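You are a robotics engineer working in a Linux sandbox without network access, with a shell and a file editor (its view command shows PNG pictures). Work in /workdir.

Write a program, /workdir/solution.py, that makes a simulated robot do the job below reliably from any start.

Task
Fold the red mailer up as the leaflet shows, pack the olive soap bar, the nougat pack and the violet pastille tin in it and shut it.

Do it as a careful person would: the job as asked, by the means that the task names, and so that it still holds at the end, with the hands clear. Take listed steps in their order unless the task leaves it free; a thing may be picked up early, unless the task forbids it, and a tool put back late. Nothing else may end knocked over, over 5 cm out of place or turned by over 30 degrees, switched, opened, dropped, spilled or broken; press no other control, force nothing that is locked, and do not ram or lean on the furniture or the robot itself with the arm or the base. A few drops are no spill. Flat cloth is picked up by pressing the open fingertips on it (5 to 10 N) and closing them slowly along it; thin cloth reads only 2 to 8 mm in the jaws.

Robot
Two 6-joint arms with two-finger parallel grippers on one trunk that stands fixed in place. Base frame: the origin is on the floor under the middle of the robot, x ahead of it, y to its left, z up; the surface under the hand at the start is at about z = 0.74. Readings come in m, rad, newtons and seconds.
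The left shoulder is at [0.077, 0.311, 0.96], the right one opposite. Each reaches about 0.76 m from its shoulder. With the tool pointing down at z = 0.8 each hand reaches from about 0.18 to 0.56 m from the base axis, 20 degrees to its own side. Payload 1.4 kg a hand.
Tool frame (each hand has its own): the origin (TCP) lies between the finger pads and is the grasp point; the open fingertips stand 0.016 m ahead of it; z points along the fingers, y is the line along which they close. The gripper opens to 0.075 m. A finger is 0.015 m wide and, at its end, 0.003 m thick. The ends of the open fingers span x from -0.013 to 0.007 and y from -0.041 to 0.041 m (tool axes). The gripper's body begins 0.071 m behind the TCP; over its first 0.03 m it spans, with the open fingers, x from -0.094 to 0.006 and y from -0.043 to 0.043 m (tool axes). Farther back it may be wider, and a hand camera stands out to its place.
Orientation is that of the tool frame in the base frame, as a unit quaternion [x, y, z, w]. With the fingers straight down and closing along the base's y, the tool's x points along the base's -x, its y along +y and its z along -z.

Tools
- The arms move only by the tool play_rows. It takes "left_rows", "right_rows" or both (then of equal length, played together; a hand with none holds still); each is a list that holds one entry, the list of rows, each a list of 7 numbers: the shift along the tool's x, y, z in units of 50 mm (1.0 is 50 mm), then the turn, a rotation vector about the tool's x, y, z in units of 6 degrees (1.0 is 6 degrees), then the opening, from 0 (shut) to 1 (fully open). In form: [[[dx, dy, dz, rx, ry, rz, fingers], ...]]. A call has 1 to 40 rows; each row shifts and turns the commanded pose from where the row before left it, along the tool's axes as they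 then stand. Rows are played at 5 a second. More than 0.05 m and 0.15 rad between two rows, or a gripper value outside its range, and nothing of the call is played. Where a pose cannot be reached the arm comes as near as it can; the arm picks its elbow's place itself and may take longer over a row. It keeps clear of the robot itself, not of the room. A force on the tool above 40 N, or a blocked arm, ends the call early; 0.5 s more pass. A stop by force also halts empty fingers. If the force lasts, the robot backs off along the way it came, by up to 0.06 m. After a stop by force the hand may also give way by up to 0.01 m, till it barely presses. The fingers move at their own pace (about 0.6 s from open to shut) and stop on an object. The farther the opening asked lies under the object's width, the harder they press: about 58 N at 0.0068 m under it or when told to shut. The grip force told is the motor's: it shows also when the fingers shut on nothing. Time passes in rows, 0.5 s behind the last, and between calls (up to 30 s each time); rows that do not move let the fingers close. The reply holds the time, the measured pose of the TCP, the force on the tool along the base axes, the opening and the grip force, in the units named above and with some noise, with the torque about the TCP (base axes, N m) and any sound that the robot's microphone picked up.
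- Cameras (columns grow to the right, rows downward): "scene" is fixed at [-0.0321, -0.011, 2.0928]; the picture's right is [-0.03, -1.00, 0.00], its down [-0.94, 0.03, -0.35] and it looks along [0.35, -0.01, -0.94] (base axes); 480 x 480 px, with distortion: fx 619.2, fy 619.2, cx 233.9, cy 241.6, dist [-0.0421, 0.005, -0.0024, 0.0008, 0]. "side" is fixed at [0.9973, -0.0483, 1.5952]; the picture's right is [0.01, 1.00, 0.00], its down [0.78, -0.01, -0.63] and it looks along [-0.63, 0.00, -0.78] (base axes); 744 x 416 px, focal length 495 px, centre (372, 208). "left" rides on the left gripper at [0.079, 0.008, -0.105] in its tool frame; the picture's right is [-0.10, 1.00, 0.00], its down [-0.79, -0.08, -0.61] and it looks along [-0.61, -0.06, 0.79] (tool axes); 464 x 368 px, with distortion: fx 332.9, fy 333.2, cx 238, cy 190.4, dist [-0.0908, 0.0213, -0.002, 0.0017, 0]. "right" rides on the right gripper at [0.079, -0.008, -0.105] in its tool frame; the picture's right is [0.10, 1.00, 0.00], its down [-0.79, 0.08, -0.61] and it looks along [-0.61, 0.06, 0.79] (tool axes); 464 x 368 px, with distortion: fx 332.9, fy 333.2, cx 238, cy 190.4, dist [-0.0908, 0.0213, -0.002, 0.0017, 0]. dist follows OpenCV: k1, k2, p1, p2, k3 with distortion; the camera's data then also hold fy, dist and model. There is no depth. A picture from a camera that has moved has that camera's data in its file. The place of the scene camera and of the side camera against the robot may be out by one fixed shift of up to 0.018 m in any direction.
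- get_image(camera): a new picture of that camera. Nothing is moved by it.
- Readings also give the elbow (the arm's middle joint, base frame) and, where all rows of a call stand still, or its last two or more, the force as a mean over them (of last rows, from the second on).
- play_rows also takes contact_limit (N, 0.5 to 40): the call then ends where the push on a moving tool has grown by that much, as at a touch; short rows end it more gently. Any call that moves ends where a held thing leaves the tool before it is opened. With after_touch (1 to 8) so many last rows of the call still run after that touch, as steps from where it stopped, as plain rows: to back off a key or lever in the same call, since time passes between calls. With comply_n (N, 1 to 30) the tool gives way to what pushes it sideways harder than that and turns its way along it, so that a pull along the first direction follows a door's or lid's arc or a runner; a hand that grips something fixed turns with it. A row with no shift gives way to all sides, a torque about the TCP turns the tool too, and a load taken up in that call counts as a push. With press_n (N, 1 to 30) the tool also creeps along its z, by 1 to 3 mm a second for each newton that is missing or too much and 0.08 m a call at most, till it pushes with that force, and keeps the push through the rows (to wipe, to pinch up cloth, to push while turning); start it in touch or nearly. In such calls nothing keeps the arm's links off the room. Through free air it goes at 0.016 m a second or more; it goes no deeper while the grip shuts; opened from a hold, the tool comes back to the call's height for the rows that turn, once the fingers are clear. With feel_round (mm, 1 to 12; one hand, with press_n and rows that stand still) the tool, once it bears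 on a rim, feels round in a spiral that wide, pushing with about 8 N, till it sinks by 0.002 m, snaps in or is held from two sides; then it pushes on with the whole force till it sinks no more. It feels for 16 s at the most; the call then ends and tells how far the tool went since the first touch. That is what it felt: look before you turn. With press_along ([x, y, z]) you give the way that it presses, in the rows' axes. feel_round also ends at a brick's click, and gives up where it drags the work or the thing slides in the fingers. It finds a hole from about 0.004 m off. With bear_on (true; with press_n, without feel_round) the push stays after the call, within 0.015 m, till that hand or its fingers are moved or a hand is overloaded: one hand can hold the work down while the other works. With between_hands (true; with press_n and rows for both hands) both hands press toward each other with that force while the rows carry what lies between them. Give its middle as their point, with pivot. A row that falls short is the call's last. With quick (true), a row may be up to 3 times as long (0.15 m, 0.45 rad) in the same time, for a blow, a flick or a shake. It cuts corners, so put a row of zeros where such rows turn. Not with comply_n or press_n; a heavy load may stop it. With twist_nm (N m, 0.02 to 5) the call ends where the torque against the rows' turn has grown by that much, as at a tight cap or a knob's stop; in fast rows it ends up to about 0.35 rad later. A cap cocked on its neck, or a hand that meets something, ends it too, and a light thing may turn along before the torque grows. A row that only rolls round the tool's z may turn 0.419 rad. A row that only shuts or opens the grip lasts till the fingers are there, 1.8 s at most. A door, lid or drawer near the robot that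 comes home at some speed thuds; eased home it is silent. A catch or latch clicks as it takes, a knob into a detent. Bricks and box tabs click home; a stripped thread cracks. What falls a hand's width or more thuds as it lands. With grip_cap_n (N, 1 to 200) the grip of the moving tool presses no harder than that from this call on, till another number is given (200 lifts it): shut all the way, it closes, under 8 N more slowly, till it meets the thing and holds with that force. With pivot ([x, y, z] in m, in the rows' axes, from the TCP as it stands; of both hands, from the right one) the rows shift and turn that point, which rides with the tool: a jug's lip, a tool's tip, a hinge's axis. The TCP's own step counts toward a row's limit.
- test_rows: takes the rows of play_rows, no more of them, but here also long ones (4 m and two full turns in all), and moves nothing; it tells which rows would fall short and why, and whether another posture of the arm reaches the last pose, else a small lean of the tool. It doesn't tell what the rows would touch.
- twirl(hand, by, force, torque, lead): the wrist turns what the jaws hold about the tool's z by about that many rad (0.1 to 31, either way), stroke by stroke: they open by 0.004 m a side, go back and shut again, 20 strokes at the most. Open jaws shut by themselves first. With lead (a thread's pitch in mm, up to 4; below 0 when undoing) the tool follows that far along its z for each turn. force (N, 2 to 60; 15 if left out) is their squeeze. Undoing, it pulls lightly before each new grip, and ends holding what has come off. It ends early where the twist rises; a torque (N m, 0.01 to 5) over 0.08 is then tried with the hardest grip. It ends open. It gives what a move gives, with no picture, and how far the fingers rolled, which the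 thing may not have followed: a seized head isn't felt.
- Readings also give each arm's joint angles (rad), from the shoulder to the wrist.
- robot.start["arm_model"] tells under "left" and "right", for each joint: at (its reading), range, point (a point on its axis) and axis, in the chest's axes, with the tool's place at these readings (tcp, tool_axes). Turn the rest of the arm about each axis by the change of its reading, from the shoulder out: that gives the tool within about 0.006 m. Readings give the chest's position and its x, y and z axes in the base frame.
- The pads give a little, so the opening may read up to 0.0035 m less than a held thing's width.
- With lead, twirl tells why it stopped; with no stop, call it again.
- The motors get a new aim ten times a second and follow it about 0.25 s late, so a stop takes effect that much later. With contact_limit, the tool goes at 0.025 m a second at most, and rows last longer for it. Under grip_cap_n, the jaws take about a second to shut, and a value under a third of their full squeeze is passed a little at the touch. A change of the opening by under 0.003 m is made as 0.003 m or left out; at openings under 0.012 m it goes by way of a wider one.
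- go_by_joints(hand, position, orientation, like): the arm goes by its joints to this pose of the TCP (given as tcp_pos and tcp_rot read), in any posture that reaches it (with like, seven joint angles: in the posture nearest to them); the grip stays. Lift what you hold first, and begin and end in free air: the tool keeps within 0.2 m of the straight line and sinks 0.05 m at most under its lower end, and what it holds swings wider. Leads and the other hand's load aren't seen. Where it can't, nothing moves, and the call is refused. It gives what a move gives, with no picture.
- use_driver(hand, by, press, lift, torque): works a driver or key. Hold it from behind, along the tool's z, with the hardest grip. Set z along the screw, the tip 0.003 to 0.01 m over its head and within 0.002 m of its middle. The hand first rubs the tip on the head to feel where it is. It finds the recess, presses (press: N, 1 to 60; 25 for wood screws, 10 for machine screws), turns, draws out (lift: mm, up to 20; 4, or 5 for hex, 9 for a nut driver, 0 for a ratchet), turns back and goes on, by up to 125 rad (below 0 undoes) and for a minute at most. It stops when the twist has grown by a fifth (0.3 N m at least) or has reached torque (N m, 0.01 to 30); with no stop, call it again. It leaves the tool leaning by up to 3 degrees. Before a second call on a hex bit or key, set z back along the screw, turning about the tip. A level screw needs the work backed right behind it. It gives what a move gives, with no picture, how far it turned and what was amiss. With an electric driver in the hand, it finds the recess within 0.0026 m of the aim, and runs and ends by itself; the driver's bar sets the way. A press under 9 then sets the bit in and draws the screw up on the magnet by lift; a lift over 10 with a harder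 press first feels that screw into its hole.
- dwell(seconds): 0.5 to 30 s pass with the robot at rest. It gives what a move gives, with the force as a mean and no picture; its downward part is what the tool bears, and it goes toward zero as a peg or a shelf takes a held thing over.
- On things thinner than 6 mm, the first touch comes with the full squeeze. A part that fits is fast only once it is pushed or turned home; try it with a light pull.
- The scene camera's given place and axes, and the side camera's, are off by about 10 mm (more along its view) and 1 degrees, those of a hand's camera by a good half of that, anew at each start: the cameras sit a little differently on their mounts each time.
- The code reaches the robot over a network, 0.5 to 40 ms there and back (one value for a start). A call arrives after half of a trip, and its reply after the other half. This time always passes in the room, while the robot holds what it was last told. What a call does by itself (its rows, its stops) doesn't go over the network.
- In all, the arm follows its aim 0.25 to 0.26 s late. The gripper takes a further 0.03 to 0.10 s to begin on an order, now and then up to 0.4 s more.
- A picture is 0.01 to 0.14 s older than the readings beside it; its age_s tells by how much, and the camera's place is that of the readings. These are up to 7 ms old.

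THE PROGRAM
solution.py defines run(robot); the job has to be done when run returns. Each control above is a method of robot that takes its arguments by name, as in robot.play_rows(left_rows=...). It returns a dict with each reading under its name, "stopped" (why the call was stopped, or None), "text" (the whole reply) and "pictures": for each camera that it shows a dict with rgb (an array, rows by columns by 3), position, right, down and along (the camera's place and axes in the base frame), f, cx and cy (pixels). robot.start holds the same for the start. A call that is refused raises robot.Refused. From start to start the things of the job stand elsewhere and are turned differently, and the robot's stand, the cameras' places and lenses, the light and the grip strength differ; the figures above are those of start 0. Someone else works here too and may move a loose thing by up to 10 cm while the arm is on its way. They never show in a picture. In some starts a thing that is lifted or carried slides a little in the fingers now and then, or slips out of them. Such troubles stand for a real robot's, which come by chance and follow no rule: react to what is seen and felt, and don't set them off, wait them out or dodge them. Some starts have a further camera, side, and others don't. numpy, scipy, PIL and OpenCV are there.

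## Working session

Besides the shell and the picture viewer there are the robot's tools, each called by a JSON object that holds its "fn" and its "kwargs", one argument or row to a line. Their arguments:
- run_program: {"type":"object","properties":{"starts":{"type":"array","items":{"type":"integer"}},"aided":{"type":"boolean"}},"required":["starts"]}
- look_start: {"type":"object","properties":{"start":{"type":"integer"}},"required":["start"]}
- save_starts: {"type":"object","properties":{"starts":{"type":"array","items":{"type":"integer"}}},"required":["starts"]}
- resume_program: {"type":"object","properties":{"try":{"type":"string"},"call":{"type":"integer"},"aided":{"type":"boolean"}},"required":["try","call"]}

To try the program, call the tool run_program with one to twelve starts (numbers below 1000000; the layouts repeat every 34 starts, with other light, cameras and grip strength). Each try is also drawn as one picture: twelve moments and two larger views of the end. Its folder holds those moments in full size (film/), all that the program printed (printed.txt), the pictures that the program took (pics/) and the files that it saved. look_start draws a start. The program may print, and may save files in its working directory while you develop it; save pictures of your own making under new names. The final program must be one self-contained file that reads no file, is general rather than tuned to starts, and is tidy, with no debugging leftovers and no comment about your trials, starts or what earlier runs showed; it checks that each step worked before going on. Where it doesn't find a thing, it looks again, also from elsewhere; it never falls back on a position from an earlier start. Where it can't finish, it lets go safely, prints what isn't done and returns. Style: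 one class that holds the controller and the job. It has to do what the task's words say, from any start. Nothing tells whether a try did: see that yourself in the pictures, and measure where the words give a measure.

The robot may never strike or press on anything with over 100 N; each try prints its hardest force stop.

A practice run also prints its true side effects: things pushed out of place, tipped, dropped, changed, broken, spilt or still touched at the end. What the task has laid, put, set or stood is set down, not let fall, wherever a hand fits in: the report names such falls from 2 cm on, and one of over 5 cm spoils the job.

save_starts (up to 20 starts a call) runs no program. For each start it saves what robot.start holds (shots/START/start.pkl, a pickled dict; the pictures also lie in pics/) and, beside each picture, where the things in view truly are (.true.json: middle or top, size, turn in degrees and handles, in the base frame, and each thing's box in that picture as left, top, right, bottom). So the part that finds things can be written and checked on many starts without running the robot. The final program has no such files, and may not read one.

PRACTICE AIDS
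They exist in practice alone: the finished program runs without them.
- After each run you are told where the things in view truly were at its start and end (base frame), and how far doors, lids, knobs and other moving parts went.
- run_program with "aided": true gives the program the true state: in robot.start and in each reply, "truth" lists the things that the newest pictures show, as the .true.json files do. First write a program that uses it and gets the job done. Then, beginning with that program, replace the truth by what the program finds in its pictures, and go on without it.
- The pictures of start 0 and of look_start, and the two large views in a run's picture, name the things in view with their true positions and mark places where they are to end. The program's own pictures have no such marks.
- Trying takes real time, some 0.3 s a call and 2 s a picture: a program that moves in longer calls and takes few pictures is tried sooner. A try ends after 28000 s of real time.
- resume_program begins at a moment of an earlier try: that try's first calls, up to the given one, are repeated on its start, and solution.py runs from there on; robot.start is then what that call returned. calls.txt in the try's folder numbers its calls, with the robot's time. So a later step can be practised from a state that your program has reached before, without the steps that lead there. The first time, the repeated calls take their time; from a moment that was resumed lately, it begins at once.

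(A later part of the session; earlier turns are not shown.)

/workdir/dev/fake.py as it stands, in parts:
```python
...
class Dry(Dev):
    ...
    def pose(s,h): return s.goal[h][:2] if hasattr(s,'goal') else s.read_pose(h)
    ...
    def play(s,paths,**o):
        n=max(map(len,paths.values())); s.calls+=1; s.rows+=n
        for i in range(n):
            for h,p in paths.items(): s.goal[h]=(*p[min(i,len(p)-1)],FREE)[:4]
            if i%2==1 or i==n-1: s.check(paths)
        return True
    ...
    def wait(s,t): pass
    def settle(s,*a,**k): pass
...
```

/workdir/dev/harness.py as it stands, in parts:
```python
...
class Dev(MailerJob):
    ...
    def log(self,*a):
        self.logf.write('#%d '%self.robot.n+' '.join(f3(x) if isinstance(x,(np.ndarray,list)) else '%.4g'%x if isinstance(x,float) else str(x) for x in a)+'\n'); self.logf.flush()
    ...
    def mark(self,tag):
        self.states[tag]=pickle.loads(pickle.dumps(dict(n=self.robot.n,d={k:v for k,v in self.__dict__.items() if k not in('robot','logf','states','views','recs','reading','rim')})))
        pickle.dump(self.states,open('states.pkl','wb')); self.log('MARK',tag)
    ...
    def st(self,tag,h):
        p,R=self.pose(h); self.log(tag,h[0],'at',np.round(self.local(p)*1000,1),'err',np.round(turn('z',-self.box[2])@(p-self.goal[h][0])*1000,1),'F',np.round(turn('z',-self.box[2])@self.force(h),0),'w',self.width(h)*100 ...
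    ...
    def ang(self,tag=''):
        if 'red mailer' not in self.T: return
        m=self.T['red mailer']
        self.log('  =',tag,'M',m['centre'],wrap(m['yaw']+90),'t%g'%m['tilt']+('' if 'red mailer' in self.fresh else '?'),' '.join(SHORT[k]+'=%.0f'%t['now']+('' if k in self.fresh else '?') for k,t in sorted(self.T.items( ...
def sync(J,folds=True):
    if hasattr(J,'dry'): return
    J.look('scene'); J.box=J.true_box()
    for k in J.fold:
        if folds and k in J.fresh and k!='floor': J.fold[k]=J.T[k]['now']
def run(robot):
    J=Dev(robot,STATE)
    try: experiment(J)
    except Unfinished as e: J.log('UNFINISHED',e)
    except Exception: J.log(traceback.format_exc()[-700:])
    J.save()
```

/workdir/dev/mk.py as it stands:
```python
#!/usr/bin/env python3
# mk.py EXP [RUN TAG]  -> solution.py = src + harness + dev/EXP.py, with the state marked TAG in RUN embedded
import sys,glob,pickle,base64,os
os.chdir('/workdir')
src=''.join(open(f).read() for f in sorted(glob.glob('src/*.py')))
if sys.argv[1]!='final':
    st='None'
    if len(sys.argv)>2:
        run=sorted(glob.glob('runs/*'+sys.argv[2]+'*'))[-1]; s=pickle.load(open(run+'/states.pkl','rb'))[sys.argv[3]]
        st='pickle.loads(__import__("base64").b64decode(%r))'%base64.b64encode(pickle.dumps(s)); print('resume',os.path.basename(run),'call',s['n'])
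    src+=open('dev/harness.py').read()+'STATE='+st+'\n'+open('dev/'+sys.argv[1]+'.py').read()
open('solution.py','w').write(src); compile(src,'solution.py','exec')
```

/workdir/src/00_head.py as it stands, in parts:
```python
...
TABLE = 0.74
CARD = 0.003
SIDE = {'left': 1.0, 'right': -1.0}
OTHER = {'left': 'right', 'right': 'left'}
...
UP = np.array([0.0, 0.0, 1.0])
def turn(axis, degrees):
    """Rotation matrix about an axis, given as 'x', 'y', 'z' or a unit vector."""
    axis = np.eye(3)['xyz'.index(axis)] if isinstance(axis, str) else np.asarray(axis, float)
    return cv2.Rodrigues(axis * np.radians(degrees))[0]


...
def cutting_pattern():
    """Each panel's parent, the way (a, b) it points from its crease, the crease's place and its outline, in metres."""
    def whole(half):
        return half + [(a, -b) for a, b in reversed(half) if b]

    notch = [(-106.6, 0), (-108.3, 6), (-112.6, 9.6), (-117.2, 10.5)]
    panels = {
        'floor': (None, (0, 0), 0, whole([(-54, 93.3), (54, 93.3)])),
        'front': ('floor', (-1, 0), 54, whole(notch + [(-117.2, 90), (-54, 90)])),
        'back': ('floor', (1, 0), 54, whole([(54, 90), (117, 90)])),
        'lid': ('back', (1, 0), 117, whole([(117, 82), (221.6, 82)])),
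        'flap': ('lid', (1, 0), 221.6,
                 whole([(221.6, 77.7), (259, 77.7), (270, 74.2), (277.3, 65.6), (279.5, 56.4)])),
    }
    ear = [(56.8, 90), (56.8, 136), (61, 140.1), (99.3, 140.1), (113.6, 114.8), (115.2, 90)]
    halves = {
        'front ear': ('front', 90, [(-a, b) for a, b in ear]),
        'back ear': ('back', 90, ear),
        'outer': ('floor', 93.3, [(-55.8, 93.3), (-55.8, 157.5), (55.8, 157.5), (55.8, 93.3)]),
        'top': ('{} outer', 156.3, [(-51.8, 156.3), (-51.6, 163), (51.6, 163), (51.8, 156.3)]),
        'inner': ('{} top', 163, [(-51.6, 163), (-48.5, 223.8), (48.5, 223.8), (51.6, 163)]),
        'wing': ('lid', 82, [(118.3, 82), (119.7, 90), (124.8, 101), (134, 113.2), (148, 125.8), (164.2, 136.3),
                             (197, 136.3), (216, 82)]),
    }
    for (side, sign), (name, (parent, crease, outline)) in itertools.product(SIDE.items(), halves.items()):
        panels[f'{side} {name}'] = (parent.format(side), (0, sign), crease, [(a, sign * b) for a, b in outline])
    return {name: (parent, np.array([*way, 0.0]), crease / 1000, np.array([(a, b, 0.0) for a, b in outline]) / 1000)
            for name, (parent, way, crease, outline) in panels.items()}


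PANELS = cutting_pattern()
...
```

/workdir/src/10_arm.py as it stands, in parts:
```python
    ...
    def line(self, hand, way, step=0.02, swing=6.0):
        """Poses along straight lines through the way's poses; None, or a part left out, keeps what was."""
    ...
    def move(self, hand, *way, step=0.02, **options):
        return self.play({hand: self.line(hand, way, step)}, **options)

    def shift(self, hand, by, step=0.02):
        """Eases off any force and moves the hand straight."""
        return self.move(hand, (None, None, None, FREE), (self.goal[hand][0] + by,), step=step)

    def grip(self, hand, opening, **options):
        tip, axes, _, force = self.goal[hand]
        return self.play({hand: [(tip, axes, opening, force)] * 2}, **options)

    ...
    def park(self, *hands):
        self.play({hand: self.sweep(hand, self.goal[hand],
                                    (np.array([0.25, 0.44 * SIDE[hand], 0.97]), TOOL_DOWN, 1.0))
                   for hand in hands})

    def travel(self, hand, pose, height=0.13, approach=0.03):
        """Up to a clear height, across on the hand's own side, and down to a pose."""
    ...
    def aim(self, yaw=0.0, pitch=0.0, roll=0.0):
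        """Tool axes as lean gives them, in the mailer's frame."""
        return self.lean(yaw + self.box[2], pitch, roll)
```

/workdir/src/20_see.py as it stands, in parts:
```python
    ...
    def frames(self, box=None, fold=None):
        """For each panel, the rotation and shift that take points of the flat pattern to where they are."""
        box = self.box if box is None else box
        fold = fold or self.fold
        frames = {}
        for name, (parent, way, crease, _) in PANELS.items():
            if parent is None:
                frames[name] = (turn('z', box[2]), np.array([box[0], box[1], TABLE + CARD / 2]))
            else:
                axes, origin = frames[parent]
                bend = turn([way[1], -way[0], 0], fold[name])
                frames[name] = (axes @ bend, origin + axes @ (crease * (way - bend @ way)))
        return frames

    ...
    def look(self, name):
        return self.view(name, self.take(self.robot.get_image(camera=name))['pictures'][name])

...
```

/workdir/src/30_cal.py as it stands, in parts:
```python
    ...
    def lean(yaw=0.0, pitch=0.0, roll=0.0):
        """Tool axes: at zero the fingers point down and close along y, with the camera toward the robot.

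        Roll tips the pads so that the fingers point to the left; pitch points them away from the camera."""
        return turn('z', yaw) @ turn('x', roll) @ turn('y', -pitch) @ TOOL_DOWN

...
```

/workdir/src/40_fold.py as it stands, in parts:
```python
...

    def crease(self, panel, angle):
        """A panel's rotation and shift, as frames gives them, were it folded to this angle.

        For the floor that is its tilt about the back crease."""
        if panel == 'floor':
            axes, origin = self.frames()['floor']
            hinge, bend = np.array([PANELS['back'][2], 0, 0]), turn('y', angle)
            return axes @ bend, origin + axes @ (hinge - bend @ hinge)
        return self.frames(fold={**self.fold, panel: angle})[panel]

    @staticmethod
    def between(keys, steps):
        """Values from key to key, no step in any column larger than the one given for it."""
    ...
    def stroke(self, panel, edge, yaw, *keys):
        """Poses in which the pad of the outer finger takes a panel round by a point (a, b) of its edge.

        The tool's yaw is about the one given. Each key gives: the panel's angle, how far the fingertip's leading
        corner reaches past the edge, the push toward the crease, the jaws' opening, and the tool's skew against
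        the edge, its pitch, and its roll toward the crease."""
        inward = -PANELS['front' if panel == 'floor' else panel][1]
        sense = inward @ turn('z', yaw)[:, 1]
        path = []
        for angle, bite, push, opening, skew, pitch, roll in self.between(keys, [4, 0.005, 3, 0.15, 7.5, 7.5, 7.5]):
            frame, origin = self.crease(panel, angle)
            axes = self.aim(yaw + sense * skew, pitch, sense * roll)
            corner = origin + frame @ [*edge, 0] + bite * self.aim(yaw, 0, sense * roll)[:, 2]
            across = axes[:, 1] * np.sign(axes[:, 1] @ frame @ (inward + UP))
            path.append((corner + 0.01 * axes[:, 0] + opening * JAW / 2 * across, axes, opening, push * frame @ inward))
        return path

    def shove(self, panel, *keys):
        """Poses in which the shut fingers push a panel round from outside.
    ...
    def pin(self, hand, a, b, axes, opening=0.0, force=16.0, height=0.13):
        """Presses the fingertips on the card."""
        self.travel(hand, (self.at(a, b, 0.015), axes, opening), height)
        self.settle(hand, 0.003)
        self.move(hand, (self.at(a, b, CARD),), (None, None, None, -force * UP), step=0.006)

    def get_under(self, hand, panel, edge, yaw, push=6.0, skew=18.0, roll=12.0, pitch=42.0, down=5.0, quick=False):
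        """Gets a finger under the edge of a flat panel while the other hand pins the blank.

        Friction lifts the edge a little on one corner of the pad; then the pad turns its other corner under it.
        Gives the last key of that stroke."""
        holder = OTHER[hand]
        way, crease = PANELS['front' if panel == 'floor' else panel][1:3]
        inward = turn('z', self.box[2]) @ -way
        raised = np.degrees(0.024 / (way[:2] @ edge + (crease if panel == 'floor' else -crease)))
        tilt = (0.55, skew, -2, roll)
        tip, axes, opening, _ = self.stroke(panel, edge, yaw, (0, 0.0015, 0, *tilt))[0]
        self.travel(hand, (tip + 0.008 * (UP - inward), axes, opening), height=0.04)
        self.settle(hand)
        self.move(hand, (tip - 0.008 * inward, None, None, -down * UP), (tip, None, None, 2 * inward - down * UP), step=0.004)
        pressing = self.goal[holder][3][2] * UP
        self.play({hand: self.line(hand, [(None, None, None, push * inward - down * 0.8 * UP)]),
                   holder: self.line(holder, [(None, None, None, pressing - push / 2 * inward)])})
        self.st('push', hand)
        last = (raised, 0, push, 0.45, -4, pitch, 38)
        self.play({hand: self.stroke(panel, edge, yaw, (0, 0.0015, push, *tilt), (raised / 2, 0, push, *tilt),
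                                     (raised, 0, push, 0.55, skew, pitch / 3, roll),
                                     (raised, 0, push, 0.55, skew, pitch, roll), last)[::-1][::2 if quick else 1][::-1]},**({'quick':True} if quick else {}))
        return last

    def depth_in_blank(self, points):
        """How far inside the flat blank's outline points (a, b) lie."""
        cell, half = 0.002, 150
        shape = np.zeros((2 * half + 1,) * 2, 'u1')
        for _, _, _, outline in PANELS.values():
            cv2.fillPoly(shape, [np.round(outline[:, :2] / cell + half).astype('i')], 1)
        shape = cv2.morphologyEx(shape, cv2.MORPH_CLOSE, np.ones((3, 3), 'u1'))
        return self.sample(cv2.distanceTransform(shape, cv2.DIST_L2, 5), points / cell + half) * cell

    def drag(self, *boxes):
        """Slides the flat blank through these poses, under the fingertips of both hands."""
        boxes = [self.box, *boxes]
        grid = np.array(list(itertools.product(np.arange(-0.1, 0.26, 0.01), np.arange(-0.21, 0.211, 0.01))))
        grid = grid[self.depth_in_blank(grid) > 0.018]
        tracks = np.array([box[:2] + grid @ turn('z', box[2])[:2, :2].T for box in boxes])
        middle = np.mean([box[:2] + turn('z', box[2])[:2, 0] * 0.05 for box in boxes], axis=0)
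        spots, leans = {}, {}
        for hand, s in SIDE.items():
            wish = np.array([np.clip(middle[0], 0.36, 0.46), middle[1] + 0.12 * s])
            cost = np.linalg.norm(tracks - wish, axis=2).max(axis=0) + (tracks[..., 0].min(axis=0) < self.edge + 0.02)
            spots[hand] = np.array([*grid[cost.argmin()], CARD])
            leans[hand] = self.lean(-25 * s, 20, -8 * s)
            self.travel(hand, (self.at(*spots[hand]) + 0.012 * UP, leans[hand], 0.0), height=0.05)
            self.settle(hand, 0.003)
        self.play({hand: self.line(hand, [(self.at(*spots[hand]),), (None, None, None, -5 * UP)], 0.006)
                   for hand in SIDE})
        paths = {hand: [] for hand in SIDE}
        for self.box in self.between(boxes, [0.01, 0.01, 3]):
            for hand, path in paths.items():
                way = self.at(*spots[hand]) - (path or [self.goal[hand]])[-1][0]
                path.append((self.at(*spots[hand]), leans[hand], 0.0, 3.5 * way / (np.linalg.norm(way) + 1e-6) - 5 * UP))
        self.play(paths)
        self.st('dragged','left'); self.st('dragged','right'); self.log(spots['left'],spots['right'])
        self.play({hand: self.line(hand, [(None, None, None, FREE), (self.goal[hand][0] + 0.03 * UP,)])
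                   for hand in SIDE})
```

```bash
cd /workdir && dev/lg | cut -c1-150
```

```text
== runs/031_start6
#36 dragged l at [9.2 127.1 3.9] err [-.8 7.1 .9] F [-4 -1 6] w 0
#36 dragged r at [100.6 -101.9 5.5] err [10.6 8.1 2.5] F [5 2 7] w 0
#36 [.01 .12 .003] [.09 -.11 .003]
#38 = [.39 -.04 -35.43] M [.401 -.048 .742] -26 t0 
#44 dragged l at [-30.5 80 3.5] err [-.5 -0 .5] F [0 -1 4] w 0
#44 dragged r at [128.5 -61.4 5.5] err [8.5 18.6 2.5] F [3 4 7] w 0
#44 [-.03 .08 .003] [.12 -.08 .003]
#46 = [.39 -.04 -61] M [.395 -.048 .742] -47 t0 
#52 dragged l at [-53.9 66.7 4.5] err [-3.9 6.7 1.5] F [-3 -3 4] w 0
#52 dragged r at [157 -41.1 5.4] err [7 18.9 2.4] F [2 4 7] w 0
#52 [-.05 .06 .003] [.15 -.06 .003]
#54 = [.39 -.04 -70] M [.39 -.043 .742] -60 t0 
#59 dragged l at [-64.4 45.6 4.1] err [-4.4 -4.4 1.1] F [-1 -3 7] w 0
#59 dragged r at [167.1 -29.6 5.8] err [7.1 20.4 2.8] F [4 6 8] w 0
#59 [-.06 .05 .003] [.16 -.05 .003]
#61 = [.39 -.04 -70] M [.391 -.042 .742] -62 t0 
#61 MARK placed
#67 push l at [-99.7 40.4 5.2] err [1.2 1.1 .5] F [-8 -1 5] w 41.8
#68 under l at [-86.8 45.7 33.8] err [10.8 -3.1 3.3] F [-2 2 -2] w 34.3
#72 eased l at [-92.6 46.3 30.3] err [-1 -1.2 -4.3] F [-0 -0 -0] w 34.3
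#72 RESULT {'quick': 1} 16 12 [1 -1 0]
#83 push l at [-98.8 40.4 7.3] err [2.1 1.2 2.7] F [-1 1 -0] w 41.5
#84 under l at [-93.1 47.9 34.4] err [4.5 -.9 3.9] F [-3 1 1] w 33.3
#88 eased l at [-94.3 46.7 34.9] err [-2.6 -.9 .3] F [-0 1 1] w 33
#88 RESULT {'push': 4} 14 13 [1 -1 0]
#99 push l at [-108.2 37.7 4.8] err [-7.4 -1.6 .2] F [-7 -0 5] w 42.3
#100 under l at [-96.8 49.2 25.5] err [.8 .4 -5.1] F [-3 2 -4] w 33.8
#104 eased l at [-96.6 48.9 28.5] err [-5 1.3 -6.1] F [0 -1 1] w 33.5
#104 RESULT {'push': 4, 'quick': 1} 8 10 [0 0 0]
#118 push l at [-97.8 40.2 2.9] err [2.9 1 1.5] F [-10 -1 2] w 43
#119 under l at [-58.2 41.8 59.2] err [39.4 -7 28.6] F [1 1 2] w 33.5
#123 eased l at [-88.8 46.8 39.3] err [2.9 -.8 4.7] F [1 -0 0] w 33.5
#123 RESULT {'roll': 3} 1 1 [0 0 0]
#134 push l at [-100.4 40.9 10.2] err [1.6 1.2 1] F [-7 -1 6] w 42.5
#135 under l at [-59.5 40 54] err [38.2 -8.8 23.4] F [0 0 1] w 33.5
#139 eased l at [-91 47.6 34.5] err [.7 0 -.1] F [0 0 1] w 33.5
#139 RESULT {'roll': 25} 1 1 [0 0 0]
#149 push l at [-101.2 35.6 5.5] err [3.3 -.7 .8] F [-10 -3 3] w 42.8
#150 under l at [-80.7 40.9 37.5] err [17 -7.9 7] F [-1 -0 4] w 34.8
#154 eased l at [-94.1 42.7 30.7] err [-2.4 -4.9 -3.9] F [-1 -1 0] w 34.5
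#154 RESULT {'skew': 30} 20 11 [1 0 0]
#165 push l at [-97.5 42.7 6.4] err [1.4 1.1 1.7] F [-2 1 -0] w 41
#166 under l at [-92.6 47.5 35.5] err [5 -1.3 5] F [-4 1 3] w 33.5
#170 eased l at [-95.1 48.8 33.5] err [-3.4 1.2 -1.2] F [-0 -1 1] w 33.5
#170 RESULT {'skew': 10} 14 13 [1 0 0]
#180 push l at [-111.9 37.9 4.3] err [-11.1 -1.4 -.4] F [-6 1 8] w 42.8
#181 under l at [-79.3 44.9 40.7] err [18.4 -3.9 10.2] F [-2 -2 6] w 33.8
#185 eased l at [-93.8 47.5 33.9] err [-2.1 -.1 -.7] F [1 -0 1] w 33.5
#185 RESULT {'down': 8} 22 13 [2 0 0]
#195 push l at [-98.3 39.2 6] err [2.5 -.1 1.4] F [1 3 3] w 42.8
#196 under l at [-84.8 45.5 34.8] err [12.9 -3.3 4.3] F [-1 0 2] w 34.3
#200 eased l at [-92 46.1 30] err [-.4 -1.5 -4.7] F [0 -1 -1] w 34
#200 RESULT {} 16 12 [1 0 0]
#212 push l at [-98.4 40.1 5] err [2.5 .9 .4] F [-13 -3 3] w 40.5
#213 under l at [-77.5 44 40.4] err [20.1 -4.8 9.9] F [-2 1 1] w 34.5
#217 eased l at [-93.9 45.8 32] err [-2.2 -1.7 -2.7] F [-0 1 1] w 34.3
#217 RESULT {'push': 8} 21 12 [1 -1 0]
```

```bash
cd /workdir && python3 - <<'E'
s=open('src/20_see.py').read()
s=s.replace("""        \"\"\"For each panel, the rotation and shift that take points of the flat pattern to where they are.\"\"\"""","""        \"\"\"For each panel, the rotation and shift that take points of the flat pattern to where they are.

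        The floor's own angle is its tilt about the back crease.\"\"\"""")
s=s.replace("""                frames[name] = (turn('z', box[2]), np.array([box[0], box[1], TABLE + CARD / 2]))
            else:
                axes, origin = frames[parent]
                bend = turn([way[1], -way[0], 0], fold[name])
                frames[name] = (axes @ bend, origin + axes @ (crease * (way - bend @ way)))
""","""                axes, origin = turn('z', box[2]), np.array([box[0], box[1], TABLE + CARD / 2])
            else:
                axes, origin = frames[parent]
            bend = turn([way[1], -way[0], 0], fold[name])
            frames[name] = (axes @ bend, origin + axes @ (crease * (way - bend @ way)))
""")
open('src/20_see.py','w').write(s)
s=open('src/00_head.py').read()
s=s.replace("'floor': (None, (0, 0), 0,","'floor': (None, (-1, 0), -54,")
open('src/00_head.py','w').write(s)
s=open('src/40_fold.py').read()
a=s.index("    def crease(self"); b=s.index("    @staticmethod\n    def between")
s=s[:a]+'''    def crease(self, panel, angle):
        """A panel's rotation and shift, as frames gives them, were it folded to this angle."""
        return self.frames(fold={**self.fold, panel: angle})[panel]

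'''+s[b:]
s=s.replace("PANELS['front' if panel == 'floor' else panel]","PANELS[panel]").replace("(way[:2] @ edge + (crease if panel == 'floor' else -crease))","(way[:2] @ edge - crease)")
a=s.index("    def get_under(self"); b=s.index("    def depth_in_blank")
s=s[:a]+'''    def get_under(self, hand, panel, edge, yaw, push=5.5):
        """Gets a finger under the edge of a flat panel while the other hand pins the blank.

        Friction lifts the edge a little on one corner of the pad; then the pad turns its other corner under it.
        Gives the last key of that stroke."""
        holder = OTHER[hand]
        way, crease = PANELS[panel][1:3]
        inward = turn('z', self.box[2]) @ -way
        raised = np.degrees(0.024 / (way[:2] @ edge - crease))
        tilt = (0.55, 18, -2, 12)
        tip, axes, opening, _ = self.stroke(panel, edge, yaw, (0, 0.0015, 0, *tilt))[0]
        self.travel(hand, (tip + 0.008 * (UP - inward), axes, opening), height=0.04)
        self.settle(hand)
        self.move(hand, (tip - 0.008 * inward, None, None, -5 * UP), (tip, None, None, 2 * inward - 5 * UP), step=0.004)
        pressing = self.goal[holder][3][2] * UP
        self.play({hand: self.line(hand, [(None, None, None, push * inward - 4 * UP)]),
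                   holder: self.line(holder, [(None, None, None, pressing - push / 3 * inward)])})
        last = (raised, 0, push, 0.45, -4, 42, 38)
        self.play({hand: self.stroke(panel, edge, yaw, (0, 0.0015, push, *tilt), (raised / 2, 0, push, *tilt),
                                     (raised, 0, push, 0.55, 18, 14, 12), (raised, 0, push, 0.55, 18, 42, 12), last)})
        return last

    def carry(self, hand, panel, *keys):
        """Poses in which a hand that pinches a panel moves the mailer.

        Each key gives: the mailer's pose, the floor's tilt, the panel's angle and the push down on the table."""
        frame, origin = self.frames()[panel]
        tip, axes, opening, force = self.goal[hand]
        tip, axes = frame.T @ (tip - origin), frame.T @ axes
        start = (*self.box, self.fold['floor'], self.fold[panel], -force[2])
        path = []
        for *box, self.fold['floor'], self.fold[panel], press in self.between([start, *keys], [0.012, 0.012, 4, 4, 4, 2]):
            self.box = np.array(box)
            frame, origin = self.frames()[panel]
            path.append((origin + frame @ tip, frame @ axes, opening, -press * UP))
        return path

'''+s[b:]
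s=s.replace("""        self.st('dragged','left'); self.st('dragged','right'); self.log(spots['left'],spots['right'])
""","""        for _ in range(2):
            lags = {hand: (self.goal[hand][0] - self.pose(hand)[0]) * [1, 1, 0] for hand in SIDE}
            if not 0.006 < max(map(np.linalg.norm, lags.values())) < 0.04:
                break
            self.play({hand: self.line(hand, [(None, None, None, self.goal[hand][3] + 200 * lag)])
                       for hand, lag in lags.items()})
""")
open('src/40_fold.py','w').write(s)
E
cat > dev/x10.py <<'E'
def front(J,H=-105):
    h,o='left','right'; E=(-.1172,.055)
    J.pin(o,.13,.05,J.aim(45,25,10),height=.03)
    k=J.get_under(h,'floor',E,90); J.st('under',h)
    J.play({h:J.stroke('floor',E,90,k,(20,.003,3,.45,0,43,42),(35,.012,1,.35,0,43,45),(48,.02,0,.3,0,43,42),(48,.02,0,0,0,43,42)),o:J.line(o,[(None,None,None,-16*UP)])})
    J.fold.update(floor=48,back=48); J.wait(5); J.st('pinch',h); J.ang()
    J.shift(o,.06*UP); J.park(o); J.fold['back']=22
    x,y,H0=J.box
    J.play({h:J.carry(h,'front',(x,y,H0,5,55,0),(x,y,H0,0,65,3),(x,y,H0,0,90,2),(x,y,H,0,90,1),(x,y,H,0,100,3),(x,y,H,0,144,3))}); J.st('over',h); J.ang(); J.look('side')
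    J.wait(8); J.ang()
    J.play({h:J.carry(h,'front',(x,y,H,0,86,1),(x,y,-75,0,86,1))}); J.grip(h,.4); J.shift(h,-.05*J.goal[h][1][:,2]); J.park(h); sync(J); J.ang('released')
def turn_box(J,h,yaw,b,to):
    f,og=J.frames()['front']; R=turn('z',J.box[2])@turn('y',J.fold['front']-90)@J.lean(yaw); p=og+f@[-.09,b,0]
    J.travel(h,(p-.045*R[:,2],R,.4),height=.11); J.settle(h,.002); J.move(h,(p,),(None,None,0.)); J.grip(h,0.); J.st('pinch',h)
    J.play({h:J.carry(h,'front',(*to,0,J.fold['front'],1))}); J.st('turned',h); J.grip(h,.4); J.shift(h,-.05*J.goal[h][1][:,2]); J.park(h); sync(J); J.ang('turned')
def back(J,yaw=10,roll=68):
    h,o='right','left'; t=J.fold['back']
    J.pin(o,0,.19,J.aim(0,15,0),.6,force=12)
    K=[(t-6,.18,-.18,yaw,0,roll),(t-6,.18,-.11,yaw,0,roll),(90,.18,-.07,yaw,0,roll-8),(144,.17,-.06,yaw,0,42)]
    J.travel(h,J.shove('back',K[0])[0],height=.08); J.settle(h,.003); J.st('at',h)
    for i in range(3):
        J.play({h:J.shove('back',*K[i:i+2])}); J.st('lid%d'%i,h); J.look('side'); J.ang()
    J.wait(8); J.play({h:J.shove('back',K[3],(72,.18,-.08,yaw,0,roll-8),(72,.18,-.19,yaw,0,roll-8))}); J.fold['back']=86; J.park(h); J.shift(o,.08*UP); J.park(o); sync(J); J.ang('back')
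def experiment(J):
    sync(J); front(J); J.mark('front')
    turn_box(J,'right',90,-.045,(.39,-.04,-20)); J.mark('turned')
    back(J); J.mark('back')
E
cat > tmp/d.py <<'E'
import sys; sys.path.insert(0,'/workdir/dev'); import fake,solution as S
P=[(x,y) for x in (.375,.435) for y in (-.05,.07)]
for H in (-105,-115): fake.run(lambda J:S.front(J,H),[[*p,-65] for p in P])
fake.run(lambda J:S.turn_box(J,'right',90,-.045,(*J.box[:2],-20)),[[*p,-75] for p in P],dict(front=86,back=22))
P=[(x,y) for x in (.375,.435) for y in (-.11,.05)]
for H in (-10,-20,-35): fake.run(S.back,[[*p,H] for p in P],dict(front=86,back=22))
E
python3 dev/mk.py x10 031 placed; python3 tmp/d.py
```

```text
resume 031_start6 call 61
[0.375, -0.05, -65] over: card_l=0(RFE) | released: card_l=0(RFE)
[0.375, 0.07, -65] over: card_l=0(RFE) | released: card_l=0(RFE)
[0.435, -0.05, -65] over: card_l=0(RFE) | released: card_l=0(RFE)
[0.435, 0.07, -65] over: card_l=0(RFE) | released: card_l=0(RFE)
[0.375, -0.05, -65] over: card_l=0(RFE) | released: card_l=0(RFE)
[0.375, 0.07, -65] over: card_l=0(RFE) | released: card_l=0(RFE)
[0.435, -0.05, -65] over: card_l=0(RFE) | released: card_l=0(RFE)
[0.435, 0.07, -65] over: card_l=0(RFE) | released: card_l=0(RFE)
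[0.375, -0.05, -75] ok
[0.375, 0.07, -75] pinch: room_r=-38(far)
[0.435, -0.05, -75] ok
[0.435, 0.07, -75] pinch: room_r=-65(far) | turned: room_r=-47(far)
[0.375, -0.11, -10] at: room_r=-106(far) self_r=8 | lid0: room_r=-63(far) table_r=5 | lid1: room_r=-49(far) | back: room_r=-9(j4)
[0.375, 0.05, -10] at: room_r=-32(j4) | lid0: table_r=5
[0.435, -0.11, -10] at: room_r=-157(far) | lid0: room_r=-117(far) table_r=5 | lid1: room_r=-105(far) | back: room_r=-43(j4) self_r=6
[0.435, 0.05, -10] at: room_r=-84(far) | lid0: room_r=-55(far) table_r=5 | lid1: room_r=-51(far)
[0.375, -0.11, -20] at: room_r=-57(j4) | lid0: room_r=4(j4) table_r=5
[0.375, 0.05, -20] lid0: table_r=5
[0.435, -0.11, -20] at: room_r=-104(far) | lid0: room_r=-54(far) table_r=5 | lid1: room_r=-43(far)
[0.435, 0.05, -20] at: room_r=-7(j4) | lid0: table_r=5
[0.375, -0.11, -35] at: room_r=-13(j4) | lid0: table_r=5
[0.375, 0.05, -35] lid0: table_r=5
[0.435, -0.11, -35] at: room_l=-35(far) room_r=-36(j4) | lid0: table_r=5 | back: room_l=-22(far)
[0.435, 0.05, -35] lid0: table_r=5
```

```bash
cd /workdir; ls; ls src dev; wc -l src/*.py
```

```text
__pycache__
dev
pics
runs
shots
solution.py
src
start0
tmp
dev:
base.py
e1.py
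e2.py
e3.py
e4.py
fake.py
harness.py
kin.py
lg
mk.py
mk.sh
mont.py
x1.py
x10.py
x2.py
x3.py
x4.py
x5.py
x6.py
x7.py
x8.py
x9.py

src:
00_head.py
10_arm.py
15_hand.py
20_see.py
30_cal.py
40_fold.py
  111 src/00_head.py
  185 src/10_arm.py
   21 src/15_hand.py
  183 src/20_see.py
  135 src/30_cal.py
  138 src/40_fold.py
  773 total
```

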